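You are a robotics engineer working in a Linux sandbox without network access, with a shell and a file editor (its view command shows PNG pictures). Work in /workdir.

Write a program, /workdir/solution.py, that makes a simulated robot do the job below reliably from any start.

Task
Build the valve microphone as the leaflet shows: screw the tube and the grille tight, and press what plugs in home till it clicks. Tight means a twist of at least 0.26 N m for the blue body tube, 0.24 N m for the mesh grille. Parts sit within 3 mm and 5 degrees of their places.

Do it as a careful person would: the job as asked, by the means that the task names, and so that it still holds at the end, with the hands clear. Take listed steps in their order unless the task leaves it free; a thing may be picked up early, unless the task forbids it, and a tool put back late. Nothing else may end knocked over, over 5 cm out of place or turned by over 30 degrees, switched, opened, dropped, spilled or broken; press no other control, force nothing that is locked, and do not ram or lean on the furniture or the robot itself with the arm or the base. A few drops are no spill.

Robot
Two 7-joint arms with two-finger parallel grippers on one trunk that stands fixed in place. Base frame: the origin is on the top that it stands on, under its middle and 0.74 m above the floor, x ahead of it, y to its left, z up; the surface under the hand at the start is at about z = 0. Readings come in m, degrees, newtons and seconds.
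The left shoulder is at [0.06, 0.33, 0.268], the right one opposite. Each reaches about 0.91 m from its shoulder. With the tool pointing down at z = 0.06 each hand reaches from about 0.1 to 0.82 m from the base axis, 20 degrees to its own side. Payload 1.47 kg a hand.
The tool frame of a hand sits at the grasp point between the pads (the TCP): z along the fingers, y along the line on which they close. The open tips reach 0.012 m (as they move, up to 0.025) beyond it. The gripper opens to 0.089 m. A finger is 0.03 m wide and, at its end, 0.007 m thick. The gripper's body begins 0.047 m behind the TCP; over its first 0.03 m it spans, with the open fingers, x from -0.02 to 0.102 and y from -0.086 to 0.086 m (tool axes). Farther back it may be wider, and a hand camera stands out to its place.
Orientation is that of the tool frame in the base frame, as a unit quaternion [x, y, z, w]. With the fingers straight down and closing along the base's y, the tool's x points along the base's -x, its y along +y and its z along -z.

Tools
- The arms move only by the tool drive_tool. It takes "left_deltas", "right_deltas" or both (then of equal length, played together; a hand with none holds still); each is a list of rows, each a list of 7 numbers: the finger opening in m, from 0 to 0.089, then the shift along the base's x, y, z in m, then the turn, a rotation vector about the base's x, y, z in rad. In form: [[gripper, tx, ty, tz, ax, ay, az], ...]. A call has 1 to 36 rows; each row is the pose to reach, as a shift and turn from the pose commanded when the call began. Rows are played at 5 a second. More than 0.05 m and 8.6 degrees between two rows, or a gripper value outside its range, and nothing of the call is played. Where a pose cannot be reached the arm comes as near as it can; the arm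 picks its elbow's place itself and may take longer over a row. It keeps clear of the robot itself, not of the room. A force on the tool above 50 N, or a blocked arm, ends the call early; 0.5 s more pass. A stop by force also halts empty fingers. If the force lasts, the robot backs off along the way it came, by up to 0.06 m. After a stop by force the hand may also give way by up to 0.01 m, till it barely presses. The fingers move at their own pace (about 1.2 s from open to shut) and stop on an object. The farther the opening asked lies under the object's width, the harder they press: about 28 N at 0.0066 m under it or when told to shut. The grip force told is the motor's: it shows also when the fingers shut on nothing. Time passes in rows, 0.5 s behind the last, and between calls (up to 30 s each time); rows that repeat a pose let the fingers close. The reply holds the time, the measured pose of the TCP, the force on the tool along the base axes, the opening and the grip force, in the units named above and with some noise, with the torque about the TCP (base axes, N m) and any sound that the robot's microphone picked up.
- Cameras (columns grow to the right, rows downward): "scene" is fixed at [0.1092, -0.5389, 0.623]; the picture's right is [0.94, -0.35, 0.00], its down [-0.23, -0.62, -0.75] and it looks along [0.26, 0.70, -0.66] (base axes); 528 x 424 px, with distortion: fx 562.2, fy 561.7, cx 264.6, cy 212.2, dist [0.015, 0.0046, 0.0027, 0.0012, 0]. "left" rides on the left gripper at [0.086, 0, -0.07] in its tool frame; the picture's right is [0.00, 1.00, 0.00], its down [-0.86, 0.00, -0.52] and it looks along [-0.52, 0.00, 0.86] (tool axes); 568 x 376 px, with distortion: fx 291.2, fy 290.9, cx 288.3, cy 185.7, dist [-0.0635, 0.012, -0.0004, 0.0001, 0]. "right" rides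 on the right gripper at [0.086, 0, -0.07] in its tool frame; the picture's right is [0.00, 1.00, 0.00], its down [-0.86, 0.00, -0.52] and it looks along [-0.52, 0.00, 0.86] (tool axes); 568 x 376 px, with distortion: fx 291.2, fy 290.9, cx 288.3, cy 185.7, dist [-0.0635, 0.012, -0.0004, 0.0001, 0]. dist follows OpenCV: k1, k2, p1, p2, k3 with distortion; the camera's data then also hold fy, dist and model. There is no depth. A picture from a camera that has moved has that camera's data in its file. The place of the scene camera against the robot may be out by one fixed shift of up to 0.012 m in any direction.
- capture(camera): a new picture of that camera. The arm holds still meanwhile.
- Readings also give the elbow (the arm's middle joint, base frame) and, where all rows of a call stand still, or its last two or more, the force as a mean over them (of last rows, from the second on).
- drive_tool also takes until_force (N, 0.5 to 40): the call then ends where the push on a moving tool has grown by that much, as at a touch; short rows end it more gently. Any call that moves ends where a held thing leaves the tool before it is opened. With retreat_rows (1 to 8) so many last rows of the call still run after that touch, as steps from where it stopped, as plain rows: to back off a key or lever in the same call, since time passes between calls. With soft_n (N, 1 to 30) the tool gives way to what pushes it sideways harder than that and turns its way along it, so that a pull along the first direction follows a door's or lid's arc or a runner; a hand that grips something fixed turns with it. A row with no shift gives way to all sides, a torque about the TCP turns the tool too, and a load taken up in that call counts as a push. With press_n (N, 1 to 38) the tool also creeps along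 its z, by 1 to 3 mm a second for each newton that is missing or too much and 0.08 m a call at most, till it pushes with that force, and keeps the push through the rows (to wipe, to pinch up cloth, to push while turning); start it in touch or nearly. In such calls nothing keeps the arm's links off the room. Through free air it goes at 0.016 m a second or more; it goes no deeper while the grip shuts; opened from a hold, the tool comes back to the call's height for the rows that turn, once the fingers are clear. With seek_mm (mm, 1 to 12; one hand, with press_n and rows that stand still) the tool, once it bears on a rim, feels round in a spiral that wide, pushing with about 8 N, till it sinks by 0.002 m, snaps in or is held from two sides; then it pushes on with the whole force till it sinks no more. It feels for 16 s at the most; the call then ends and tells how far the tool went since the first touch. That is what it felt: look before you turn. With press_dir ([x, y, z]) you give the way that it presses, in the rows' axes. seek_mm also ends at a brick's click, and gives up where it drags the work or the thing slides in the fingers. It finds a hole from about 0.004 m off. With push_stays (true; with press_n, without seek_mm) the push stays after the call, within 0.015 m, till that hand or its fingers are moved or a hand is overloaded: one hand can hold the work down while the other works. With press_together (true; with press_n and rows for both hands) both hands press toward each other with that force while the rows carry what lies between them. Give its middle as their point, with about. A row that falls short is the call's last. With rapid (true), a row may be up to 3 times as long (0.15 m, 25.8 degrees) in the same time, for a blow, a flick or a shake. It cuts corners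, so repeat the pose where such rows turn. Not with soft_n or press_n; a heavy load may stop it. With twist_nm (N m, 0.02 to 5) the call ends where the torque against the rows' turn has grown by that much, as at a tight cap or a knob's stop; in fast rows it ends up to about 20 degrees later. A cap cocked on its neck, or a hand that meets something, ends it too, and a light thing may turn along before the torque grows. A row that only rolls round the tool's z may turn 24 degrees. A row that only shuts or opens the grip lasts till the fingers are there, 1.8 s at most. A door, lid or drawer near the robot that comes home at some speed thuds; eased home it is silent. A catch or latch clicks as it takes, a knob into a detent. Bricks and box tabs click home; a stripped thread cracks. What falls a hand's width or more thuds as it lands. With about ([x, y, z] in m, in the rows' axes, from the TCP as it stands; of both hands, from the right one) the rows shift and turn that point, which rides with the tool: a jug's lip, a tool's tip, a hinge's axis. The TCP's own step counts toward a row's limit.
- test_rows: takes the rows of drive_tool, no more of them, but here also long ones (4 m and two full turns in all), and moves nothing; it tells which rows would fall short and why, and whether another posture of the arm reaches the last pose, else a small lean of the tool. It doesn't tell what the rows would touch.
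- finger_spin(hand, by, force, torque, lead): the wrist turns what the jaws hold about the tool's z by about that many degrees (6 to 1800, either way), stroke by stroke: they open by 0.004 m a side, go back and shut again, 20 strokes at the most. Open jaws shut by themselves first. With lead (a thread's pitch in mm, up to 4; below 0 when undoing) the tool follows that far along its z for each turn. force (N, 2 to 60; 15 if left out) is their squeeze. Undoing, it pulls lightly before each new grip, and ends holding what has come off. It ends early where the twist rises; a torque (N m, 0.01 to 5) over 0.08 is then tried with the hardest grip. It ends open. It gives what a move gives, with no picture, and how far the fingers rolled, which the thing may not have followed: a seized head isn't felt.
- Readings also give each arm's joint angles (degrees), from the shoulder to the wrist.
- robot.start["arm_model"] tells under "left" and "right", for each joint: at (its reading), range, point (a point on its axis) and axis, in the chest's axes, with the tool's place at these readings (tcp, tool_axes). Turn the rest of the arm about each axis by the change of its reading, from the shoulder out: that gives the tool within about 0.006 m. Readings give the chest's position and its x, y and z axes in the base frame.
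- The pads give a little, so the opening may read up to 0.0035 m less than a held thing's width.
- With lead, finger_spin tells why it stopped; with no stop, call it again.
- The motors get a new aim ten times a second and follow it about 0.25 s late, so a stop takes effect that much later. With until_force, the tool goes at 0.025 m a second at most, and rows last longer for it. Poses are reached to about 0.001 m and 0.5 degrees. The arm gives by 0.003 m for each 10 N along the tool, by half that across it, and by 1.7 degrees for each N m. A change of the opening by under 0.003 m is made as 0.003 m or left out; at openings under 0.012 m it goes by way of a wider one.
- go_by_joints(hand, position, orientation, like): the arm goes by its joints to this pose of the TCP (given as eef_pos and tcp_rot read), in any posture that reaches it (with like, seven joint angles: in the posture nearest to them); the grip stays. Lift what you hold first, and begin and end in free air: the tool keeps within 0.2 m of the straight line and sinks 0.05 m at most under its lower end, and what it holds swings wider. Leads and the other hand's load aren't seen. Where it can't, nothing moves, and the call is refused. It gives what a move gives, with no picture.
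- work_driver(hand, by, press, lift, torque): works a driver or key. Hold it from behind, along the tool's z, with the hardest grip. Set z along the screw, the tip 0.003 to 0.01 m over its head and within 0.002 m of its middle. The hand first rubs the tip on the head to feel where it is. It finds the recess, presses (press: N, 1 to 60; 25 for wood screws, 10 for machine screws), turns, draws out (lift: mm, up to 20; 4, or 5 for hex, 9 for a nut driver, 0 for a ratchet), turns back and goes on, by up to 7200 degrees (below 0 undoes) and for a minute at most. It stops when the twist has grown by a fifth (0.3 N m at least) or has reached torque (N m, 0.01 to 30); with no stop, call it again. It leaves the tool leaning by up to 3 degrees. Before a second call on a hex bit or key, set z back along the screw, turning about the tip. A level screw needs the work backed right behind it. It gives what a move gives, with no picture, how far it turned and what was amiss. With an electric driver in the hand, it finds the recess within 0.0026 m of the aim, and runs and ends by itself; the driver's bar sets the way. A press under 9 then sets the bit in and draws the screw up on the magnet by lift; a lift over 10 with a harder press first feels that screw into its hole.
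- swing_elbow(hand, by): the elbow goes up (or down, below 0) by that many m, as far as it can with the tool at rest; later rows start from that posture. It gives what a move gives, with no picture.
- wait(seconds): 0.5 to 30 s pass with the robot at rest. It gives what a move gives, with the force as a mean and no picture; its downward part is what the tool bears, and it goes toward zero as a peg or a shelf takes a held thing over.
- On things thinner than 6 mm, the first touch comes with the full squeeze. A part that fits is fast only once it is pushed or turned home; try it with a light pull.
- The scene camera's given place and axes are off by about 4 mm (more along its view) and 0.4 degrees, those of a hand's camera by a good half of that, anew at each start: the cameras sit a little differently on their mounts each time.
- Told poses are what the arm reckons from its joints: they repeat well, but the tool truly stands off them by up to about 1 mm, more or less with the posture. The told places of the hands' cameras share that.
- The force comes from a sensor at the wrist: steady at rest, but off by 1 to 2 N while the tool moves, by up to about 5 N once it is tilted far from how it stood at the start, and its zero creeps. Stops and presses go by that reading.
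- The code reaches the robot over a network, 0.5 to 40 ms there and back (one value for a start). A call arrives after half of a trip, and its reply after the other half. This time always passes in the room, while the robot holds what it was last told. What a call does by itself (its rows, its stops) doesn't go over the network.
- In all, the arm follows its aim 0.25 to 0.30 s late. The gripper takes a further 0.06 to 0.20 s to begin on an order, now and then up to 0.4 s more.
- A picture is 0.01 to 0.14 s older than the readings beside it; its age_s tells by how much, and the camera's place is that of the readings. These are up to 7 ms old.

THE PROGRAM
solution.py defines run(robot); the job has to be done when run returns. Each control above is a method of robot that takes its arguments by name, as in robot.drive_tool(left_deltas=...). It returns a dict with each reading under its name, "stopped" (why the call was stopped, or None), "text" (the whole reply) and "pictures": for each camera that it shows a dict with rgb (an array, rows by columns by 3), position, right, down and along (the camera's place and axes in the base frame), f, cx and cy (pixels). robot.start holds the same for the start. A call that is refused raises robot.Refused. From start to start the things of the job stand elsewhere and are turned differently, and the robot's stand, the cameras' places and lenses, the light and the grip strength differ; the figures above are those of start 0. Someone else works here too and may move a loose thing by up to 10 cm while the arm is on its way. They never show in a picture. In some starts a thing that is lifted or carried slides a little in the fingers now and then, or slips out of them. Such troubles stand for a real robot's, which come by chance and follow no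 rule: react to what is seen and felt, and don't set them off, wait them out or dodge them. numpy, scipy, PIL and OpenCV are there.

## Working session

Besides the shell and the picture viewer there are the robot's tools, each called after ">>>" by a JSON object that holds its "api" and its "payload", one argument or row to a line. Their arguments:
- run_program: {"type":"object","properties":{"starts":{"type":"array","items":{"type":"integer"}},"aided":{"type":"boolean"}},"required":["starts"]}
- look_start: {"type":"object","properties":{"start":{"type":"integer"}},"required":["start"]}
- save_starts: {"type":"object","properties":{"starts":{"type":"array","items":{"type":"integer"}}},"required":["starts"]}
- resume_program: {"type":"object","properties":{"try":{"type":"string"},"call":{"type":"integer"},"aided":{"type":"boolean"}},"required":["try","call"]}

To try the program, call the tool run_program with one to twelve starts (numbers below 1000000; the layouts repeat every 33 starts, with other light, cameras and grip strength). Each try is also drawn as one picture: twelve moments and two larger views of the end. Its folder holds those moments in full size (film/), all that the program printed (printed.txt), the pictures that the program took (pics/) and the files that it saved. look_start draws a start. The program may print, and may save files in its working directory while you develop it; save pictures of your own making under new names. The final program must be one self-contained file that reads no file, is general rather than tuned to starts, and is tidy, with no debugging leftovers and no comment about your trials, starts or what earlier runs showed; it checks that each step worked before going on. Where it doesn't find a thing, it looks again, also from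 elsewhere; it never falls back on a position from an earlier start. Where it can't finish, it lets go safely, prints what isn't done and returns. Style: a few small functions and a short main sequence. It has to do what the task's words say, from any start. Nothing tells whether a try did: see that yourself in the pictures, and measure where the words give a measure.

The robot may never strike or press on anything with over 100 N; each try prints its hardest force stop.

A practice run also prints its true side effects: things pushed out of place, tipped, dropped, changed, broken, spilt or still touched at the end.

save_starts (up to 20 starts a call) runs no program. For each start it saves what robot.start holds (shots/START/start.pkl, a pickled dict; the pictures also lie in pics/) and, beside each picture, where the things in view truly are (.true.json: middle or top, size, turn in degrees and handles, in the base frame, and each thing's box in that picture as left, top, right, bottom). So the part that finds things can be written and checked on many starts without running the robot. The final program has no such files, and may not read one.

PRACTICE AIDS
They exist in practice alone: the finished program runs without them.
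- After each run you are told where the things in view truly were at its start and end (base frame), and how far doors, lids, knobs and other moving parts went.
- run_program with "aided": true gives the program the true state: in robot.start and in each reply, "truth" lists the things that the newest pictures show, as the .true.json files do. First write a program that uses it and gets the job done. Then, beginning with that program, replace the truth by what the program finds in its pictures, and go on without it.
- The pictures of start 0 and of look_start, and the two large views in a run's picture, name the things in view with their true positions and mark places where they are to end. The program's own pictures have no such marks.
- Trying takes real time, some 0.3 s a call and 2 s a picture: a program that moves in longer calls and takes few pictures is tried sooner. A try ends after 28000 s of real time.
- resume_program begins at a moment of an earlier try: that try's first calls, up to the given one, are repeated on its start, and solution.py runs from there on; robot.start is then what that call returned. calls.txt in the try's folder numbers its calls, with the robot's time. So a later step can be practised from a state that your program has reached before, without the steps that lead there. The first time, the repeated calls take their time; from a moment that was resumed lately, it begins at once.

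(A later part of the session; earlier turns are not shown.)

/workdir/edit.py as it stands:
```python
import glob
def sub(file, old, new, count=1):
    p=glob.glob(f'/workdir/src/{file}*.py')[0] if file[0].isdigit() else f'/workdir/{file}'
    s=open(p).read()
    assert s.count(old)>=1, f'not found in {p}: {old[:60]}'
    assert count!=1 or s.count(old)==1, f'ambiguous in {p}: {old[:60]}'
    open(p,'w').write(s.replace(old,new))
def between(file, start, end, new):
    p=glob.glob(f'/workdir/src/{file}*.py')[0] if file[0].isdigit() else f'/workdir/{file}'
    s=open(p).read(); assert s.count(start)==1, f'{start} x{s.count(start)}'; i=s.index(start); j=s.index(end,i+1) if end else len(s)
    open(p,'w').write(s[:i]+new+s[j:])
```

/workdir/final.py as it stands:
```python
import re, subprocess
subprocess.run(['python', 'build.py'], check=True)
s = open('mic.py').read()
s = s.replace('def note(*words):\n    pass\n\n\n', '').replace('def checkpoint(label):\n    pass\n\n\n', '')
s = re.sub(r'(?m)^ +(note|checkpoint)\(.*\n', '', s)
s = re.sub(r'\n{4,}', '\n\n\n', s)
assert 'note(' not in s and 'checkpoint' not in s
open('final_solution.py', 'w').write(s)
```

View /workdir/chk231.png

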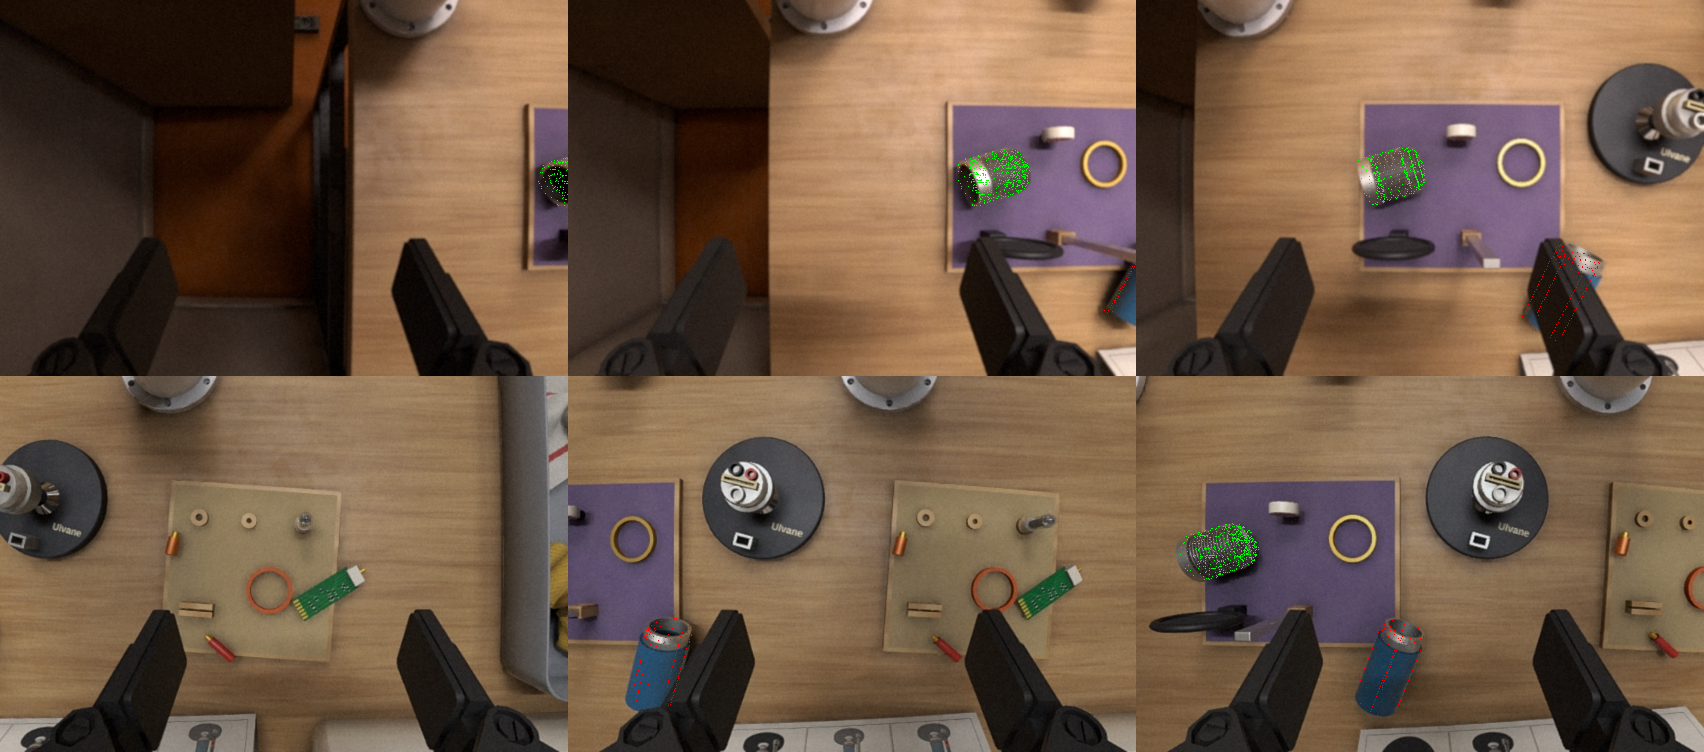

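```bash
cd /workdir; export OMP_NUM_THREADS=1; pkill -f t102.py; python final.py; python lint.py final_solution.py; cp final_solution.py solution.py; cp -r src src_ctx13; diff solution_12of12.py solution.py; python -c "import solution"; md5sum solution.py
```

```text
unused def run
triple blanks 0 max line 147 lines 2069
715c715
<     middle = shift(*middle_of(SHAPES[name]))
---
>     middles = [shift(*middle_of(SHAPES[name]))] + [SHAPES[name][0].pose] * (name == "tube")  # or that of the tube's blue part
718c718
<     others = [settle(name, T @ middle @ turned @ inv(middle), views, known) for turned in turns]
---
>     others = [settle(name, T @ middle @ turned @ inv(middle), views, known) for middle, turned in product(middles, turns)]
1241c1241,1242
<         cluttered = self.clutter.distance(np.array([[*T[:2, 3], 0.12]]))[0] < 0
---
>         ends = apply(T, np.c_[[0, 2]] * middle_of(SHAPES[name]))
>         cluttered = self.clutter.distance(ends * [1, 1, 0] + 0.12 * UP).max() < 0
1548a1550,1560
> def rule_out_grille(bench, view, T, merit):
>     """Makes sure that what seems to be the tube at this pose isn't the grille, which is just as wide."""
>     middle = apply(T, middle_of(SHAPES["tube"])[None])
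>     known = {name: pose for name, pose in bench.poses().items() if name not in THREADED}
>     place, rival = search("grille", [view], known, middle[:, :2] + [[-0.02], [0.02]])
>     if rival > merit and norm(apply(place, middle_of(SHAPES["grille"])[None]) - middle) < 0.035:
>         bench.places["grille"] = place
>         bench.missed.append(("tube", T))
>         raise Trouble("the grille lies where the tube seemed to")
> 
> 
1558a1571,1572
>     if name == "tube":
>         rule_out_grille(bench, view, T, merit)
4176ab2a40ee6167a776a416b2ac3560  solution.py
```

```bash
cd /workdir; export OMP_NUM_THREADS=1; python - <<'E'
from edit import *
sub('40', "# or that of the tube's blue part", "# the tube is also turned about its blue part")
E
python final.py; python lint.py final_solution.py; cp final_solution.py solution.py; rm -r src_ctx13; cp -r src src_ctx13; python -c "import solution"; md5sum solution.py
```

```text
unused def run
triple blanks 0 max line 147 lines 2069
efd584b51600e9933daa3dd60d30f174  solution.py
```

>>> {"api": "run_program", "payload": {
  "starts": [233,236,239,241,243,245,247,249,252,258,260,264]
}}

```text
start 233: the program ran to its end; ended at 1969 s after 1274 calls; force stops 0; side effects: mk grille on the floor; picture: runs/046_start233/film.png
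truly, at the start (base frame, m): microphone base middle [0.27, 0.225, 0.042], turned 172.0 degrees; rubber ring middle [0.426, 0.534, 0.009], turned 96.0 degrees; brass ring middle [0.272, 0.026, 0.013], turned 146.0 degrees; copper transformer middle [0.368, 0.523, 0.016], turned -155.0 degrees; red capacitor middle [0.424, 0.433, 0.012], turned -26.0 degrees; glass valve middle [0.27, 0.57, 0.008], turned -168.0 degrees; circuit board middle [0.291, 0.425, 0.013], turned 127.0 degrees; blue body tube middle [0.354, 0.027, 0.035], turned -104.0 degrees; gold capsule middle [0.342, -0.149, 0.015], turned 135.0 degrees; mesh grille middle [0.358, -0.227, 0.027], turned 47.0 degrees; metal post middle [0.374, -0.049, 0.072], turned -88.0 degrees; pop screen middle [0.377, -0.132, 0.062], turned -88.0 degrees; microphone leaflet middle [0.597, 0.231, 0.133], turned -89.0 degrees; purple parts board middle [0.314, -0.059, 0.017], turned -88.0 degrees; stage towel middle [0.11, 0.905, 0.027], its own corners [[0.086, 0.969, 0.007], [0.243, 0.928, 0.015], [0.226, 0.796, 0.007], [0.01, 0.814, 0.06]], 35% lying open; yellow sock middle [0.353, 0.84, 0.021], its own corners (two of the hem, then the upper outer ends) [[0.286, 0.816, 0.005], [0.371, 0.805, 0.026], [0.366, 0.854, 0.006], [0.381, 0.899, 0.009]], the middle of its top edge [0.325, 0.872, 0.03], 32% lying open
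truly, at the end (base frame, m): microphone base middle [0.27, 0.224, 0.042], turned 172.0 degrees; rubber ring middle [0.269, 0.224, 0.065], turned 86.0 degrees; brass ring middle [0.269, 0.224, 0.152], turned 46.0 degrees; circuit board middle [0.27, 0.224, 0.125], turned -7.0 degrees; blue body tube middle [0.27, 0.224, 0.117], turned 83.0 degrees; gold capsule middle [0.27, 0.224, 0.186], turned 172.0 degrees; mesh grille middle [0.338, -0.889, -0.706], turned -3.0 degrees; metal post middle [0.374, -0.049, 0.072], turned -88.0 degrees; pop screen middle [0.377, -0.132, 0.062], turned -88.0 degrees; yellow sock middle [0.353, 0.84, 0.021], its own corners (two of the hem, then the upper outer ends) [[0.286, 0.816, 0.005], [0.371, 0.805, 0.026], [0.366, 0.854, 0.006], [0.381, 0.899, 0.009]], the middle of its top edge [0.325, 0.872, 0.03], 32% lying open; grey basket middle [0.225, 0.922, 0.035], turned -90.0 degrees; teal t-shirt middle [0.614, 0.682, 0.048], its own corners (two of the hem, then the upper outer ends) [[0.52, 0.674, 0.008], [0.625, 0.701, 0.006], [0.534, 0.553, 0.016], [0.545, 0.742, 0.005]], the middle of its top edge [0.725, 0.65, 0.009], 12% lying open; cream basket middle [0.622, 0.8, 0.04], turned -90.0 degrees; beige parts board middle [0.31, 0.435, 0.011], turned -90.0 degrees
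grille: the grille slipped from the fingers
grille: no hand reaches the grille
grille: the grille is not where it was
grille: the grille is not where it was
grille: the grille is not where it was
grille: the grille is not where it was
grille: the grille is not where it was
grille: the grille is not where it was
grille: the grille is not where it was
grille: the grille is not where it was
not done: fitting the grille, tightening the grille, fitting the post, fitting the pop screen

start 236: the program ran to its end; ended at 1892 s after 1146 calls; force stops 0; side effects: none; picture: runs/046_start236/film.png
truly, at the start (base frame, m): microphone base middle [0.263, 0.0, 0.042], turned 121.0 degrees; rubber ring middle [0.314, 0.293, 0.013], turned -123.0 degrees; brass ring middle [0.2, -0.18, 0.013], turned -90.0 degrees; copper transformer middle [0.349, 0.22, 0.016], turned 44.0 degrees; red capacitor middle [0.332, 0.173, 0.014], turned 166.0 degrees; glass valve middle [0.218, 0.314, 0.017], turned -165.0 degrees; circuit board middle [0.265, 0.176, 0.013], turned -26.0 degrees; blue body tube middle [0.32, -0.18, 0.057], turned -90.0 degrees; gold capsule middle [0.273, -0.345, 0.015], turned -15.0 degrees; mesh grille middle [0.22, -0.412, 0.03], turned -107.0 degrees; metal post middle [0.32, -0.247, 0.072], turned -90.0 degrees; pop screen middle [0.32, -0.33, 0.062], turned -90.0 degrees; microphone leaflet middle [0.495, -0.02, 0.133], turned -86.0 degrees; beige parts board middle [0.26, 0.235, 0.011], turned -90.0 degrees; purple parts board middle [0.26, -0.255, 0.017], turned -90.0 degrees; teal t-shirt middle [0.564, 0.482, 0.048], its own corners (two of the hem, then the upper outer ends) [[0.47, 0.474, 0.008], [0.575, 0.501, 0.006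], [0.483, 0.353, 0.016], [0.495, 0.542, 0.005]], the middle of its top edge [0.675, 0.45, 0.009], 12% lying open
truly, at the end (base frame, m): microphone base middle [0.261, -0.002, 0.042], turned 118.0 degrees; rubber ring middle [0.26, -0.002, 0.065], turned 160.0 degrees; brass ring middle [0.261, -0.002, 0.152], turned 29.0 degrees; circuit board middle [0.261, -0.002, 0.125], turned -63.0 degrees; blue body tube middle [0.261, -0.002, 0.117], turned -71.0 degrees; gold capsule middle [0.298, -0.282, 0.015], turned -13.0 degrees; mesh grille middle [0.435, -0.494, 0.027], turned -22.0 degrees; metal post middle [0.32, -0.247, 0.072], turned -90.0 degrees; pop screen middle [0.32, -0.33, 0.062], turned -90.0 degrees; cream basket middle [0.572, 0.6, 0.04], turned -90.0 degrees; teal t-shirt middle [0.564, 0.482, 0.048], its own corners (two of the hem, then the upper outer ends) [[0.47, 0.474, 0.008], [0.575, 0.501, 0.006], [0.483, 0.353, 0.016], [0.495, 0.542, 0.005]], the middle of its top edge [0.675, 0.45, 0.009], 12% lying open
capsule: no hand reaches the capsule
capsule: no hand reaches the capsule
capsule: no hand reaches the capsule
capsule: no hand reaches the capsule
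capsule: the capsule is not where it was
capsule: no hand reaches the capsule
capsule: the capsule is not where it was
capsule: no hand reaches the capsule
capsule: no hand reaches the capsule
capsule: the capsule is not where it was
not done: fitting the capsule, fitting the grille, tightening the grille, fitting the post, fitting the pop screen

start 239: the program ran to its end; ended at 1807 s after 1110 calls; force stops 0; side effects: none; picture: runs/046_start239/film.png
truly, at the start (base frame, m): microphone base middle [0.33, 0.06, 0.042], turned 90.0 degrees; rubber ring middle [0.349, 0.297, 0.013], turned 113.0 degrees; brass ring middle [0.309, -0.129, 0.013], turned -151.0 degrees; copper transformer middle [0.361, 0.192, 0.016], turned 47.0 degrees; red capacitor middle [0.264, 0.429, 0.006], turned 130.0 degrees; glass valve middle [0.258, 0.355, 0.037], turned -92.0 degrees; circuit board middle [0.277, 0.252, 0.016], turned 11.0 degrees; blue body tube middle [0.404, -0.116, 0.035], turned -114.0 degrees; gold capsule middle [0.347, -0.242, 0.015], turned -57.0 degrees; mesh grille middle [0.33, -0.327, 0.035], turned -158.0 degrees; metal post middle [0.39, -0.192, 0.072], turned -84.0 degrees; pop screen middle [0.399, -0.275, 0.062], turned -84.0 degrees; beige parts board middle [0.316, 0.293, 0.011], turned -92.0 degrees; microphone leaflet middle [0.606, 0.062, 0.133], turned -93.0 degrees; purple parts board middle [0.331, -0.206, 0.017], turned -84.0 degrees; teal t-shirt middle [0.614, 0.533, 0.048], its own corners (two of the hem, then the upper outer ends) [[0.52, 0.524, 0.008], [0.624, 0.552, 0.006], [0.533, 0.404, 0.016], [0.545, 0.592, 0.005]], the middle of its top edge [0.724, 0.5, 0.009], 12% lying open
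truly, at the end (base frame, m): microphone base middle [0.328, 0.062, 0.042], turned 83.0 degrees; rubber ring middle [0.328, 0.062, 0.065], turned -127.0 degrees; brass ring middle [0.328, 0.062, 0.152], turned -135.0 degrees; blue body tube middle [0.328, 0.062, 0.117], turned -174.0 degrees; mesh grille middle [0.328, 0.062, 0.189], turned -92.0 degrees; metal post middle [0.383, 0.055, 0.077], turned -96.0 degrees; pop screen middle [0.383, 0.055, 0.177], turned -97.0 degrees; yellow sock middle [0.353, 0.691, 0.021], its own corners (two of the hem, then the upper outer ends) [[0.285, 0.666, 0.005], [0.371, 0.655, 0.026], [0.366, 0.704, 0.006], [0.38, 0.749, 0.009]], the middle of its top edge [0.324, 0.722, 0.03], 32% lying open; yellow sock middle [0.354, 0.842, 0.026], its own corners (two of the hem, then the upper outer ends) [[0.314, 0.797, 0.005], [0.361, 0.882, 0.015], [0.341, 0.906, 0.006], [0.399, 0.885, 0.01]], the middle of its top edge [0.377, 0.808, 0.023], 28% lying open; grey basket middle [0.225, 0.772, 0.035], turned -90.0 degrees; stage towel middle [0.109, 0.755, 0.027], its own corners [[0.086, 0.819, 0.007], [0.243, 0.778, 0.015], [0.226, 0.646, 0.007], [0.01, 0.664, 0.06]], 35% lying open; red t-shirt middle [0.626, 0.784, 0.05], its own corners (two of the hem, then the upper outer ends) [[0.724, 0.741, 0.006], [0.692, 0.76, 0.005], [0.722, 0.824, 0.034], [0.722, 0.809, 0.008]], the middle of its top edge [0.567, 0.805, 0.083], 12% lying open; cream basket middle [0.622, 0.65, 0.04], turned -90.0 degrees; teal t-shirt middle [0.614, 0.533, 0.048], its own corners (two of the hem, then the upper outer ends) [[0.52, 0.524, 0.008], [0.624, 0.552, 0.006], [0.533, 0.404, 0.016], [0.545, 0.592, 0.005]], the middle of its top edge [0.724, 0.5, 0.009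], 12% lying open
circuit board: the circuit board slipped from the fingers

start 241: the program ran to its end; ended at 1942 s after 1249 calls; force stops 0; side effects: none; picture: runs/046_start241/film.png
truly, at the start (base frame, m): microphone base middle [0.279, 0.203, 0.042], turned -89.0 degrees; rubber ring middle [0.391, 0.514, 0.013], turned 17.0 degrees; brass ring middle [0.34, 0.073, 0.012], turned 17.0 degrees; copper transformer middle [0.422, 0.374, 0.016], turned 160.0 degrees; red capacitor middle [0.317, 0.331, 0.014], turned -123.0 degrees; glass valve middle [0.248, 0.599, 0.008], turned 103.0 degrees; circuit board middle [0.332, 0.376, 0.013], turned -150.0 degrees; blue body tube middle [0.42, 0.175, 0.026], turned -7.0 degrees; gold capsule middle [0.319, -0.189, 0.012], turned -152.0 degrees; mesh grille middle [0.307, -0.061, 0.036], turned -74.0 degrees; metal post middle [0.37, -0.047, 0.072], turned -90.0 degrees; pop screen middle [0.37, -0.13, 0.062], turned -90.0 degrees; purple parts board middle [0.31, -0.055, 0.017], turned -90.0 degrees; beige parts board middle [0.327, 0.435, 0.011], turned -87.0 degrees; microphone leaflet middle [0.596, 0.209, 0.133], turned -93.0 degrees; teal t-shirt middle [0.614, 0.682, 0.048], its own corners (two of the hem, then the upper outer ends) [[0.52, 0.674, 0.008], [0.625, 0.701, 0.006], [0.534, 0.553, 0.016], [0.545, 0.742, 0.005]], the middle of its top edge [0.725, 0.65, 0.009], 12% lying open
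truly, at the end (base frame, m): microphone base middle [0.279, 0.203, 0.042], turned -92.0 degrees; rubber ring middle [0.278, 0.204, 0.065], turned -60.0 degrees; brass ring middle [0.279, 0.203, 0.152], turned 9.0 degrees; blue body tube middle [0.279, 0.203, 0.117], turned -38.0 degrees; mesh grille middle [0.279, 0.203, 0.189], turned 127.0 degrees; metal post middle [0.223, 0.205, 0.077], turned -94.0 degrees; pop screen middle [0.223, 0.205, 0.177], turned 88.0 degrees; yellow sock middle [0.353, 0.84, 0.021], its own corners (two of the hem, then the upper outer ends) [[0.286, 0.816, 0.005], [0.371, 0.805, 0.026], [0.366, 0.854, 0.006], [0.381, 0.899, 0.009]], the middle of its top edge [0.325, 0.872, 0.03], 32% lying open; grey basket middle [0.225, 0.922, 0.035], turned -90.0 degrees; teal t-shirt middle [0.614, 0.682, 0.048], its own corners (two of the hem, then the upper outer ends) [[0.52, 0.674, 0.008], [0.625, 0.701, 0.006], [0.534, 0.553, 0.016], [0.545, 0.742, 0.005]], the middle of its top edge [0.725, 0.65, 0.009], 12% lying open; yellow sock middle [0.354, 0.992, 0.026], its own corners (two of the hem, then the upper outer ends) [[0.314, 0.947, 0.005], [0.361, 1.032, 0.015], [0.342, 1.055, 0.006], [0.399, 1.034, 0.01]], the middle of its top edge [0.378, 0.958, 0.023], 28% lying open; stage towel middle [0.11, 0.905, 0.027], its own corners [[0.086, 0.969, 0.007], [0.243, 0.928, 0.015], [0.226, 0.796, 0.007], [0.01, 0.814, 0.06]], 35% lying open; cream basket middle [0.622, 0.8, 0.04], turned -90.0 degrees; beige parts board middle [0.327, 0.435, 0.011], turned -87.0 degrees
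pop screen: the pop screen did not go in

start 243: the program ran to its end; ended at 1578 s after 1005 calls; force stops 0; side effects: none; picture: runs/046_start243/film.png
truly, at the start (base frame, m): microphone base middle [0.273, 0.142, 0.042], turned -1.0 degrees; rubber ring middle [0.376, 0.396, 0.013], turned -25.0 degrees; brass ring middle [0.25, -0.03, 0.013], turned -90.0 degrees; copper transformer middle [0.41, 0.463, 0.016], turned 173.0 degrees; red capacitor middle [0.435, 0.499, 0.005], turned 69.0 degrees; glass valve middle [0.253, 0.486, 0.017], turned -6.0 degrees; circuit board middle [0.424, 0.244, 0.004], turned -75.0 degrees; blue body tube middle [0.418, 0.159, 0.026], turned 108.0 degrees; gold capsule middle [0.324, -0.247, 0.011], turned 174.0 degrees; mesh grille middle [0.283, -0.114, 0.036], turned -64.0 degrees; metal post middle [0.37, -0.097, 0.072], turned -90.0 degrees; pop screen middle [0.37, -0.18, 0.062], turned -90.0 degrees; microphone leaflet middle [0.623, 0.105, 0.133], turned -89.0 degrees; beige parts board middle [0.31, 0.385, 0.011], turned -90.0 degrees; purple parts board middle [0.31, -0.105, 0.017], turned -90.0 degrees; teal t-shirt middle [0.614, 0.632, 0.048], its own corners (two of the hem, then the upper outer ends) [[0.52, 0.624, 0.008], [0.625, 0.651, 0.006], [0.534, 0.503, 0.016], [0.545, 0.692, 0.005]], the middle of its top edge [0.725, 0.6, 0.009], 12% lying open
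truly, at the end (base frame, m): microphone base middle [0.273, 0.142, 0.042], turned -1.0 degrees; rubber ring middle [0.273, 0.142, 0.065], turned 67.0 degrees; brass ring middle [0.273, 0.142, 0.152], turned -29.0 degrees; blue body tube middle [0.273, 0.142, 0.117], turned -42.0 degrees; mesh grille middle [0.273, 0.142, 0.189], turned -168.0 degrees; metal post middle [0.272, 0.086, 0.077], turned 179.0 degrees; pop screen middle [0.272, 0.086, 0.177], turned 179.0 degrees; yellow sock middle [0.353, 0.79, 0.021], its own corners (two of the hem, then the upper outer ends) [[0.286, 0.766, 0.005], [0.371, 0.755, 0.026], [0.366, 0.804, 0.006], [0.381, 0.849, 0.009]], the middle of its top edge [0.325, 0.822, 0.03], 32% lying open; grey basket middle [0.225, 0.872, 0.035], turned -90.0 degrees; yellow sock middle [0.354, 0.942, 0.026], its own corners (two of the hem, then the upper outer ends) [[0.314, 0.897, 0.005], [0.361, 0.982, 0.015], [0.342, 1.005, 0.006], [0.399, 0.984, 0.01]], the middle of its top edge [0.378, 0.908, 0.023], 28% lying open; stage towel middle [0.11, 0.855, 0.027], its own corners [[0.086, 0.919, 0.007], [0.243, 0.878, 0.015], [0.226, 0.746, 0.007], [0.01, 0.764, 0.06]], 35% lying open; teal t-shirt middle [0.614, 0.632, 0.048], its own corners (two of the hem, then the upper outer ends) [[0.52, 0.624, 0.008], [0.625, 0.651, 0.006], [0.534, 0.503, 0.016], [0.545, 0.692, 0.005]], the middle of its top edge [0.725, 0.6, 0.009], 12% lying open; cream basket middle [0.622, 0.75, 0.04], turned -90.0 degrees; red t-shirt middle [0.626, 0.884, 0.05], its own corners (two of the hem, then the upper outer ends) [[0.725, 0.84, 0.006], [0.693, 0.859, 0.005], [0.723, 0.923, 0.034], [0.722, 0.909, 0.008]], the middle of its top edge [0.567, 0.905, 0.083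], 12% lying open

start 245: the program ran to its end; ended at 1877 s after 1173 calls; force stops 0; side effects: none; picture: runs/046_start245/film.png
truly, at the start (base frame, m): microphone base middle [0.25, -0.037, 0.042], turned -24.0 degrees; rubber ring middle [0.414, 0.07, 0.009], turned -178.0 degrees; brass ring middle [0.25, -0.23, 0.013], turned -90.0 degrees; copper transformer middle [0.256, 0.152, 0.016], turned 143.0 degrees; red capacitor middle [0.295, 0.261, 0.015], turned -176.0 degrees; glass valve middle [0.257, 0.272, 0.017], turned 16.0 degrees; circuit board middle [0.396, 0.131, 0.013], turned -24.0 degrees; blue body tube middle [0.395, -0.241, 0.035], turned -90.0 degrees; gold capsule middle [0.301, -0.328, 0.015], turned -87.0 degrees; mesh grille middle [0.298, -0.497, 0.033], turned -112.0 degrees; metal post middle [0.37, -0.297, 0.072], turned -90.0 degrees; pop screen middle [0.37, -0.38, 0.062], turned -90.0 degrees; beige parts board middle [0.31, 0.185, 0.011], turned -90.0 degrees; microphone leaflet middle [0.616, -0.111, 0.133], turned -90.0 degrees; teal t-shirt middle [0.614, 0.433, 0.048], its own corners (two of the hem, then the upper outer ends) [[0.52, 0.424, 0.008], [0.624, 0.452, 0.006], [0.533, 0.304, 0.016], [0.545, 0.492, 0.005]], the middle of its top edge [0.724, 0.4, 0.009], 12% lying open; purple parts board middle [0.31, -0.305, 0.017], turned -90.0 degrees
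truly, at the end (base frame, m): microphone base middle [0.249, -0.035, 0.042], turned -25.0 degrees; rubber ring middle [0.25, -0.034, 0.065], turned 47.0 degrees; brass ring middle [0.251, -0.036, 0.152], turned 105.0 degrees; blue body tube middle [0.249, -0.035, 0.117], turned -44.0 degrees; mesh grille middle [0.249, -0.035, 0.189], turned -46.0 degrees; metal post middle [0.226, -0.086, 0.077], turned 155.0 degrees; pop screen middle [0.226, -0.086, 0.177], turned 156.0 degrees; yellow sock middle [0.353, 0.591, 0.021], its own corners (two of the hem, then the upper outer ends) [[0.285, 0.566, 0.005], [0.371, 0.555, 0.026], [0.366, 0.604, 0.006], [0.38, 0.649, 0.009]], the middle of its top edge [0.324, 0.622, 0.03], 32% lying open; grey basket middle [0.225, 0.672, 0.035], turned -90.0 degrees; stage towel middle [0.109, 0.655, 0.027], its own corners [[0.086, 0.719, 0.007], [0.243, 0.678, 0.015], [0.226, 0.546, 0.007], [0.01, 0.564, 0.06]], 35% lying open

start 247: the program ran to its end; ended at 1696 s after 1094 calls; force stops 0; side effects: none; picture: runs/046_start247/film.png
truly, at the start (base frame, m): microphone base middle [0.365, -0.037, 0.042], turned -17.0 degrees; rubber ring middle [0.417, 0.246, 0.013], turned 129.0 degrees; brass ring middle [0.282, -0.192, 0.013], turned -163.0 degrees; copper transformer middle [0.301, 0.171, 0.016], turned -29.0 degrees; red capacitor middle [0.3, 0.205, 0.014], turned -34.0 degrees; glass valve middle [0.263, 0.274, 0.017], turned -128.0 degrees; circuit board middle [0.428, 0.137, 0.01], turned 66.0 degrees; blue body tube middle [0.379, -0.189, 0.035], turned -136.0 degrees; gold capsule middle [0.268, -0.474, 0.006], turned 102.0 degrees; mesh grille middle [0.317, -0.386, 0.036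], turned -98.0 degrees; metal post middle [0.37, -0.297, 0.072], turned -90.0 degrees; pop screen middle [0.37, -0.38, 0.062], turned -90.0 degrees; microphone leaflet middle [0.613, -0.05, 0.133], turned -91.0 degrees; purple parts board middle [0.31, -0.305, 0.017], turned -90.0 degrees; beige parts board middle [0.317, 0.19, 0.011], turned -88.0 degrees; cassette case middle [0.663, -0.404, 0.026], turned -93.0 degrees
truly, at the end (base frame, m): microphone base middle [0.364, -0.037, 0.042], turned -21.0 degrees; rubber ring middle [0.364, -0.037, 0.065], turned 130.0 degrees; brass ring middle [0.364, -0.037, 0.152], turned 123.0 degrees; blue body tube middle [0.364, -0.037, 0.117], turned 95.0 degrees; mesh grille middle [0.364, -0.037, 0.189], turned 9.0 degrees; metal post middle [0.344, -0.089, 0.077], turned 159.0 degrees; pop screen middle [0.344, -0.089, 0.177], turned 161.0 degrees

start 249: the program ran to its end; ended at 1729 s after 1088 calls; force stops 0; side effects: none; picture: runs/046_start249/film.png
truly, at the start (base frame, m): microphone base middle [0.359, -0.158, 0.042], turned -23.0 degrees; rubber ring middle [0.408, -0.008, 0.01], turned 81.0 degrees; brass ring middle [0.325, -0.333, 0.013], turned 30.0 degrees; copper transformer middle [0.331, 0.048, 0.016], turned 90.0 degrees; red capacitor middle [0.186, 0.031, 0.005], turned 136.0 degrees; circuit board middle [0.23, 0.028, 0.016], turned -33.0 degrees; blue body tube middle [0.431, -0.309, 0.031], turned -47.0 degrees; gold capsule middle [0.25, -0.41, 0.03], turned -90.0 degrees; mesh grille middle [0.331, -0.46, 0.035], turned 10.0 degrees; metal post middle [0.37, -0.397, 0.072], turned -90.0 degrees; pop screen middle [0.37, -0.48, 0.062], turned -90.0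 degrees; microphone leaflet middle [0.613, -0.128, 0.133], turned -90.0 degrees; beige parts board middle [0.31, 0.085, 0.011], turned -90.0 degrees; purple parts board middle [0.31, -0.405, 0.017], turned -90.0 degrees; cassette case middle [0.663, -0.504, 0.026], turned -93.0 degrees; cassette case middle [0.665, -0.5, 0.009], turned -84.0 degrees
truly, at the end (base frame, m): microphone base middle [0.358, -0.157, 0.042], turned -21.0 degrees; rubber ring middle [0.359, -0.156, 0.065], turned 139.0 degrees; brass ring middle [0.358, -0.157, 0.152], turned 105.0 degrees; blue body tube middle [0.358, -0.157, 0.117], turned -156.0 degrees; mesh grille middle [0.358, -0.157, 0.189], turned -21.0 degrees; metal post middle [0.338, -0.209, 0.077], turned 158.0 degrees; pop screen middle [0.338, -0.209, 0.177], turned -20.0 degrees

start 252: the program ran to its end; ended at 1971 s after 1220 calls; force stops 0; side effects: none; picture: runs/046_start252/film.png
truly, at the start (base frame, m): microphone base middle [0.275, -0.139, 0.042], turned -93.0 degrees; rubber ring middle [0.398, 0.029, 0.013], turned -156.0 degrees; brass ring middle [0.422, -0.169, 0.004], turned 61.0 degrees; copper transformer middle [0.365, 0.179, 0.016], turned -46.0 degrees; red capacitor middle [0.335, 0.025, 0.014], turned -33.0 degrees; glass valve middle [0.248, 0.208, 0.008], turned 110.0 degrees; circuit board middle [0.424, 0.113, 0.008], turned 174.0 degrees; blue body tube middle [0.343, -0.304, 0.035], turned 111.0 degrees; gold capsule middle [0.305, -0.569, 0.006], turned -119.0 degrees; mesh grille middle [0.301, -0.418, 0.036], turned 110.0 degrees; metal post middle [0.37, -0.397, 0.072], turned -90.0 degrees; pop screen middle [0.37, -0.48, 0.062], turned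 -90.0 degrees; microphone leaflet middle [0.594, -0.072, 0.133], turned -87.0 degrees; beige parts board middle [0.31, 0.085, 0.011], turned -90.0 degrees; purple parts board middle [0.31, -0.405, 0.017], turned -90.0 degrees; teal t-shirt middle [0.614, 0.332, 0.048], its own corners (two of the hem, then the upper outer ends) [[0.52, 0.324, 0.008], [0.625, 0.351, 0.006], [0.533, 0.203, 0.016], [0.545, 0.392, 0.005]], the middle of its top edge [0.724, 0.3, 0.009], 12% lying open
truly, at the end (base frame, m): microphone base middle [0.273, -0.138, 0.042], turned -94.0 degrees; rubber ring middle [0.273, -0.137, 0.065], turned -155.0 degrees; brass ring middle [0.272, -0.137, 0.152], turned -26.0 degrees; blue body tube middle [0.273, -0.138, 0.117], turned 33.0 degrees; mesh grille middle [0.273, -0.138, 0.189], turned -41.0 degrees; metal post middle [0.217, -0.134, 0.077], turned -93.0 degrees; pop screen middle [0.217, -0.134, 0.177], turned -93.0 degrees; yellow sock middle [0.354, 0.642, 0.026], its own corners (two of the hem, then the upper outer ends) [[0.314, 0.597, 0.005], [0.361, 0.682, 0.015], [0.342, 0.705, 0.006], [0.399, 0.684, 0.01]], the middle of its top edge [0.378, 0.608, 0.023], 28% lying open; grey basket middle [0.225, 0.572, 0.035], turned -90.0 degrees; yellow sock middle [0.353, 0.49, 0.021], its own corners (two of the hem, then the upper outer ends) [[0.286, 0.466, 0.005], [0.371, 0.455, 0.026], [0.366, 0.504, 0.006], [0.381, 0.549, 0.009]], the middle of its top edge [0.325, 0.522, 0.03], 32% lying open; red t-shirt middle [0.626, 0.584, 0.05], its own corners (two of the hem, then the upper outer ends) [[0.725, 0.54, 0.006], [0.692, 0.559, 0.005], [0.723, 0.623, 0.034], [0.722, 0.609, 0.008]], the middle of its top edge [0.567, 0.605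, 0.083], 12% lying open
circuit board: the circuit board slipped from the fingers

start 258: the program ran to its end; ended at 1822 s after 1157 calls; force stops 0; side effects: none; picture: runs/046_start258/film.png
truly, at the start (base frame, m): microphone base middle [0.231, -0.038, 0.042], turned 7.0 degrees; rubber ring middle [0.389, 0.256, 0.013], turned 20.0 degrees; brass ring middle [0.267, -0.188, 0.013], turned -93.0 degrees; copper transformer middle [0.413, 0.172, 0.016], turned -166.0 degrees; red capacitor middle [0.246, 0.087, 0.014], turned -177.0 degrees; glass valve middle [0.228, 0.331, 0.008], turned -166.0 degrees; circuit board middle [0.427, 0.085, 0.01], turned -66.0 degrees; blue body tube middle [0.43, -0.039, 0.026], turned -95.0 degrees; gold capsule middle [0.32, -0.34, 0.015], turned -136.0 degrees; mesh grille middle [0.288, -0.459, 0.03], turned -126.0 degrees; metal post middle [0.37, -0.297, 0.072], turned -90.0 degrees; pop screen middle [0.37, -0.38, 0.062], turned -90.0 degrees; cassette case middle [0.663, -0.404, 0.026], turned -93.0 degrees; microphone leaflet middle [0.607, -0.097, 0.133], turned -87.0 degrees; cassette case middle [0.665, -0.4, 0.009], turned -84.0 degrees; purple parts board middle [0.31, -0.305, 0.017], turned -90.0 degrees
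truly, at the end (base frame, m): microphone base middle [0.229, -0.038, 0.042], turned 7.0 degrees; rubber ring middle [0.229, -0.038, 0.065], turned -148.0 degrees; brass ring middle [0.23, -0.038, 0.152], turned -92.0 degrees; blue body tube middle [0.229, -0.038, 0.117], turned 169.0 degrees; mesh grille middle [0.229, -0.038, 0.189], turned 49.0 degrees; metal post middle [0.236, -0.094, 0.077], turned 8.0 degrees; pop screen middle [0.236, -0.094, 0.177], turned -172.0 degrees; yellow sock middle [0.353, 0.59, 0.021], its own corners (two of the hem, then the upper outer ends) [[0.286, 0.566, 0.005], [0.371, 0.555, 0.026], [0.366, 0.604, 0.006], [0.381, 0.649, 0.009]], the middle of its top edge [0.325, 0.622, 0.03], 32% lying open; grey basket middle [0.225, 0.672, 0.035], turned -90.0 degrees; red t-shirt middle [0.626, 0.684, 0.05], its own corners (two of the hem, then the upper outer ends) [[0.725, 0.64, 0.006], [0.692, 0.659, 0.005], [0.723, 0.723, 0.034], [0.722, 0.709, 0.008]], the middle of its top edge [0.567, 0.705, 0.083], 12% lying open

start 260: the program ran to its end; ended at 1845 s after 1170 calls; force stops 0; side effects: none; picture: runs/046_start260/film.png
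truly, at the start (base frame, m): microphone base middle [0.201, -0.073, 0.042], turned 3.0 degrees; rubber ring middle [0.251, 0.164, 0.013], turned -87.0 degrees; brass ring middle [0.272, -0.221, 0.01], turned 17.0 degrees; copper transformer middle [0.16, 0.056, 0.016], turned 53.0 degrees; red capacitor middle [0.334, 0.021, 0.012], turned -64.0 degrees; glass valve middle [0.2, 0.195, 0.037], turned -90.0 degrees; circuit board middle [0.379, 0.278, 0.004], turned -135.0 degrees; blue body tube middle [0.369, -0.076, 0.026], turned -159.0 degrees; gold capsule middle [0.28, -0.463, 0.015], turned 160.0 degrees; mesh grille middle [0.218, -0.399, 0.036], turned -82.0 degrees; metal post middle [0.32, -0.347, 0.072], turned -90.0 degrees; pop screen middle [0.32, -0.43, 0.062], turned -90.0 degrees; microphone leaflet middle [0.573, -0.03, 0.133], turned -89.0 degrees; beige parts board middle [0.26, 0.135, 0.011], turned -90.0 degrees; purple parts board middle [0.26, -0.355, 0.017], turned -90.0 degrees; teal t-shirt middle [0.564, 0.382, 0.048], its own corners (two of the hem, then the upper outer ends) [[0.47, 0.374, 0.008], [0.575, 0.401, 0.006], [0.483, 0.253, 0.016], [0.495, 0.442, 0.005]], the middle of its top edge [0.674, 0.35, 0.009], 12% lying open
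truly, at the end (base frame, m): microphone base middle [0.2, -0.073, 0.042], turned 4.0 degrees; rubber ring middle [0.199, -0.072, 0.065], turned -115.0 degrees; brass ring middle [0.2, -0.072, 0.152], turned 152.0 degrees; blue body tube middle [0.2, -0.073, 0.117], turned 15.0 degrees; mesh grille middle [0.2, -0.073, 0.189], turned -113.0 degrees; metal post middle [0.203, -0.129, 0.077], turned -177.0 degrees; pop screen middle [0.203, -0.129, 0.177], turned 3.0 degrees; yellow sock middle [0.295, 0.555, 0.021], its own corners (two of the hem, then the upper outer ends) [[0.227, 0.531, 0.005], [0.313, 0.518, 0.026], [0.308, 0.568, 0.006], [0.323, 0.613, 0.009]], the middle of its top edge [0.267, 0.586, 0.029], 32% lying open; grey basket middle [0.166, 0.645, 0.035], turned -90.0 degrees; red t-shirt middle [0.576, 0.634, 0.05], its own corners (two of the hem, then the upper outer ends) [[0.675, 0.591, 0.006], [0.642, 0.609, 0.005], [0.673, 0.673, 0.034], [0.672, 0.659, 0.008]], the middle of its top edge [0.517, 0.655, 0.083], 12% lying open; stage towel middle [0.052, 0.623, 0.027], its own corners [[0.029, 0.687, 0.007], [0.186, 0.643, 0.015], [0.168, 0.511, 0.007], [-0.051, 0.535, 0.059]], 35% lying open; cassette case middle [0.61, -0.61, 0.009], turned -102.0 degrees

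start 264: the program ran to its end; ended at 1901 s after 1201 calls; force stops 0; side effects: none; picture: runs/046_start264/film.png
truly, at the start (base frame, m): microphone base middle [0.232, 0.176, 0.042], turned 75.0 degrees; rubber ring middle [0.344, 0.457, 0.013], turned 27.0 degrees; brass ring middle [0.282, 0.014, 0.013], turned 2.0 degrees; copper transformer middle [0.288, 0.342, 0.016], turned 74.0 degrees; red capacitor middle [0.413, 0.397, 0.014], turned 138.0 degrees; glass valve middle [0.265, 0.497, 0.037], turned -94.0 degrees; circuit board middle [0.344, 0.532, 0.011], turned -149.0 degrees; blue body tube middle [0.427, 0.061, 0.033], turned -21.0 degrees; gold capsule middle [0.25, -0.06, 0.03], turned -90.0 degrees; mesh grille middle [0.297, -0.133, 0.036], turned 119.0 degrees; metal post middle [0.37, -0.047, 0.072], turned -90.0 degrees; pop screen middle [0.37, -0.13, 0.062], turned -90.0 degrees; beige parts board middle [0.321, 0.433, 0.011], turned -94.0 degrees; purple parts board middle [0.31, -0.055, 0.017], turned -90.0 degrees; microphone leaflet middle [0.606, 0.234, 0.133], turned -87.0 degrees; teal t-shirt middle [0.614, 0.683, 0.048], its own corners (two of the hem, then the upper outer ends) [[0.52, 0.674, 0.008], [0.624, 0.702, 0.006], [0.533, 0.554, 0.016], [0.545, 0.742, 0.005]], the middle of its top edge [0.724, 0.65, 0.009], 12% lying open
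truly, at the end (base frame, m): microphone base middle [0.232, 0.174, 0.042], turned 75.0 degrees; rubber ring middle [0.233, 0.174, 0.065], turned -39.0 degrees; brass ring middle [0.233, 0.174, 0.152], turned -74.0 degrees; blue body tube middle [0.232, 0.174, 0.117], turned 40.0 degrees; mesh grille middle [0.232, 0.174, 0.189], turned 163.0 degrees; metal post middle [0.286, 0.159, 0.077], turned -105.0 degrees; pop screen middle [0.286, 0.159, 0.177], turned -107.0 degrees; yellow sock middle [0.353, 0.841, 0.021], its own corners (two of the hem, then the upper outer ends) [[0.285, 0.816, 0.005], [0.371, 0.805, 0.026], [0.366, 0.854, 0.006], [0.38, 0.899, 0.009]], the middle of its top edge [0.324, 0.872, 0.03], 32% lying open; grey basket middle [0.225, 0.922, 0.035], turned -90.0 degrees; teal t-shirt middle [0.614, 0.683, 0.048], its own corners (two of the hem, then the upper outer ends) [[0.52, 0.674, 0.008], [0.624, 0.702, 0.006], [0.533, 0.554, 0.016], [0.545, 0.742, 0.005]], the middle of its top edge [0.724, 0.65, 0.009], 12% lying open; yellow sock middle [0.354, 0.992, 0.026], its own corners (two of the hem, then the upper outer ends) [[0.314, 0.947, 0.005], [0.361, 1.032, 0.015], [0.341, 1.056, 0.006], [0.399, 1.035, 0.01]], the middle of its top edge [0.377, 0.958, 0.023], 28% lying open; stage towel middle [0.109, 0.905, 0.027], its own corners [[0.086, 0.969, 0.007], [0.243, 0.928, 0.015], [0.226, 0.796, 0.007], [0.01, 0.814, 0.06]], 35% lying open; cream basket middle [0.622, 0.8, 0.04], turned -90.0 degrees; beige parts board middle [0.321, 0.433, 0.011], turned -94.0 degrees
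transformer: the transformer slipped from the fingers
tube: the tube is not where it was
pop screen: the pop screen did not click home
```

```bash
cd /workdir; cat seq.py; cat inner.py | head -30; wc -l runs/046_start236/calls.txt; ls runs/046_start236/pics | wc -l; ls runs/046_start236/film; ls runs/046_start236/pics/*.png | sed 's/.*\///' | sort -n | tr '\n' ' ' | tail -c 1800; echo; ls runs/046_start233/pics/*.png | sed 's/.*\///' | sort -n | tr '\n' ' ' | tail -c 1800
```

```text
import sys, glob, re, json, cv2, numpy as np
# seq.py RUN_DIR first last (indices counted back from a finger_spin, or 'n' + picture numbers)
d = sys.argv[1]
calls = [l.split() for l in open(d + '/calls.txt')]
caps = [c for c in calls if c[3] == 'capture']
pics = [f for n, f in sorted((int(re.findall(r'(\d+)_', f.split('/')[-1])[0]), f) for f in glob.glob(d + '/pics/*.png')) if n > 0]
t0, t1 = float(sys.argv[2]), float(sys.argv[3])
sel = [(c, f) for c, f in zip(caps, pics) if t0 <= float(c[1]) <= t1]
k = 0.47 if len(sel) > 12 else 0.6
n = 5 if len(sel) > 12 else 4
ims = [cv2.putText(cv2.resize(cv2.imread(f), None, fx=k, fy=k, interpolation=cv2.INTER_AREA), f'{c[0]} {c[1]}s {f.split("/")[-1][:-4]}', (5, 15), 0, .45, (0, 255, 255), 1) for c, f in sel][:30]
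while len(ims) % n: ims.append(0 * ims[0])
cv2.imwrite(sys.argv[4] if len(sys.argv) > 4 else 'v/a.png', np.vstack([np.hstack(ims[i:i + n]) for i in range(0, len(ims), n)]))
print(len(sel))
import sys, glob, re, json, cv2, numpy as np
run = sys.argv[1]
places = dict((a.split(':')[0], [float(x) for x in a.split(':')[1].split(',')]) for a in sys.argv[2:])
tiles = []
for start, xy in places.items():
    d = f'runs/{run}_start{start}'
    calls = [l.split() for l in open(d + '/calls.txt')]
    kinds = [c[3] for c in calls if c[3] in ('capture', 'finger_spin')]
    spins = [kinds[:i].count('capture') for i, k in enumerate(kinds) if k == 'finger_spin']
    pics = sorted((int(re.findall(r'(\d+)_', f.split('/')[-1])[0]), f) for f in glob.glob(d + '/pics/*.json'))
    pics = [f for n, f in pics if n > 0]
    for spin, z in ((spins[0], 0.115), (spins[-1], 0.175)):
        good = []
        for f in pics[spin - 4:spin - 3]:
            c = json.load(open(f))
            ray = np.array([*xy, z]) - c['position']
            p = np.array([c['right'], c['down'], c['along']]) @ ray
            if True:
                good.append((f, c, p))
        f, c, p = good[-1]
        u, v = c['cx'] + c['f'] * p[0] / p[2], c['cy'] + c['f'] * p[1] / p[2]
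        s = 300 / (c['f'] * 0.13 / p[2])
        M = cv2.getRotationMatrix2D((u, v), -np.degrees(np.arctan2(-c['right'][2], -c['down'][2])), s)
        M[:, 2] += [110 - u, 150 - v]
        im = cv2.warpAffine(cv2.imread(f.replace('.json', '.png')), M, (220, 300), flags=cv2.INTER_CUBIC)
        tiles.append(cv2.putText(im, start, (3, 18), 0, .6, (0, 255, 255), 2))
while len(tiles) % 6: tiles.append(0 * tiles[0])
cv2.imwrite('v/a.png', np.vstack([np.hstack(tiles[i:i + 6]) for i in range(0, len(tiles), 6)]))
1146 runs/046_start236/calls.txt
298
00_0s.png
01_49s.png
02_124s.png
03_193s.png
04_297s.png
05_456s.png
06_630s.png
07_820s.png
08_1032s.png
09_1273s.png
10_1566s.png
11_1892s.png
_left.png 144_right.png 146_left.png 196_left.png 203_left.png 206_left.png 213_left.png 227_left.png 232_left.png 235_left.png 241_left.png 250_left.png 254_right.png 258_right.png 265_right.png 277_right.png 285_left.png 290_right.png 292_left.png 339_right.png 347_right.png 350_right.png 357_right.png 364_right.png 369_left.png 372_left.png 380_left.png 392_left.png 398_right.png 402_left.png 404_right.png 459_right.png 464_right.png 467_right.png 474_right.png 492_right.png 499_right.png 502_right.png 508_right.png 515_right.png 521_left.png 525_right.png 527_left.png 559_right.png 564_right.png 567_right.png 573_right.png 580_right.png 585_left.png 589_right.png 591_left.png 602_left.png 615_right.png 622_right.png 625_right.png 631_right.png 637_right.png 644_left.png 648_right.png 650_left.png 683_right.png 699_right.png 713_left.png 719_left.png 722_left.png 729_left.png 735_left.png 742_right.png 746_left.png 748_right.png 780_right.png 792_right.png 795_right.png 806_right.png 815_right.png 819_right.png 823_right.png 833_left.png 837_left.png 841_left.png 848_right.png 854_right.png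 862_right.png 870_left.png 875_left.png 883_left.png 894_right.png 901_right.png 907_right.png 917_left.png 924_left.png 929_left.png 939_right.png 945_right.png 949_right.png 955_left.png 959_left.png 963_left.png 971_right.png 976_right.png 982_right.png 990_right.png 999_left.png 1004_left.png 1012_left.png 1022_right.png 1030_right.png 1036_right.png 1046_left.png 1052_left.png 1058_left.png 1075_right.png 1083_right.png 1089_right.png 1093_right.png 1100_left.png 1104_left.png 1108_left.png 1115_right.png 1120_right.png 1129_right.png 1137_left.png 1142_left.png 1150_left.png 1160_right.png 1167_right.png 1173_right.png 1184_left.png 1191_left.png 1196_left.png 1204_left.png 
eft.png 296_left.png 305_left.png 316_right.png 319_right.png 326_right.png 337_right.png 342_left.png 346_right.png 349_left.png 388_left.png 392_left.png 395_left.png 401_left.png 408_left.png 417_right.png 421_left.png 423_right.png 466_left.png 475_left.png 479_left.png 485_left.png 494_left.png 505_right.png 509_left.png 511_right.png 522_right.png 539_left.png 544_left.png 547_left.png 553_left.png 561_left.png 570_right.png 573_right.png 580_right.png 590_right.png 594_left.png 598_right.png 600_left.png 626_right.png 641_right.png 647_right.png 652_right.png 655_right.png 661_right.png 667_right.png 681_left.png 685_right.png 687_left.png 729_left.png 736_left.png 744_left.png 761_left.png 768_left.png 773_left.png 780_left.png 789_left.png 800_right.png 804_left.png 806_right.png 850_left.png 857_left.png 860_left.png 866_left.png 881_right.png 885_right.png 889_right.png 900_left.png 904_left.png 908_left.png 913_left.png 921_right.png 926_right.png 932_right.png 941_left.png 946_left.png 953_left.png 958_left.png 970_right.png 978_right.png 983_right.png 994_left.png 1000_left.png 1005_left.png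 1014_left.png 1023_right.png 1027_right.png 1031_right.png 1041_left.png 1045_left.png 1049_left.png 1054_left.png 1064_left.png 1068_left.png 1075_right.png 1080_right.png 1087_right.png 1097_left.png 1102_left.png 1109_left.png 1116_left.png 1123_right.png 1131_right.png 1136_right.png 1147_left.png 1154_left.png 1160_left.png 1165_left.png 1174_right.png 1180_right.png 1184_right.png 1194_left.png 1198_left.png 1202_left.png 1209_left.png 1216_left.png 1223_left.png 1234_right.png 1239_right.png 1246_right.png 1256_left.png 1261_left.png 1268_left.png 1281_right.png 1287_right.png 1295_right.png 1301_right.png 1312_left.png 1318_left.png 1324_left.png 1331_left.png 
```

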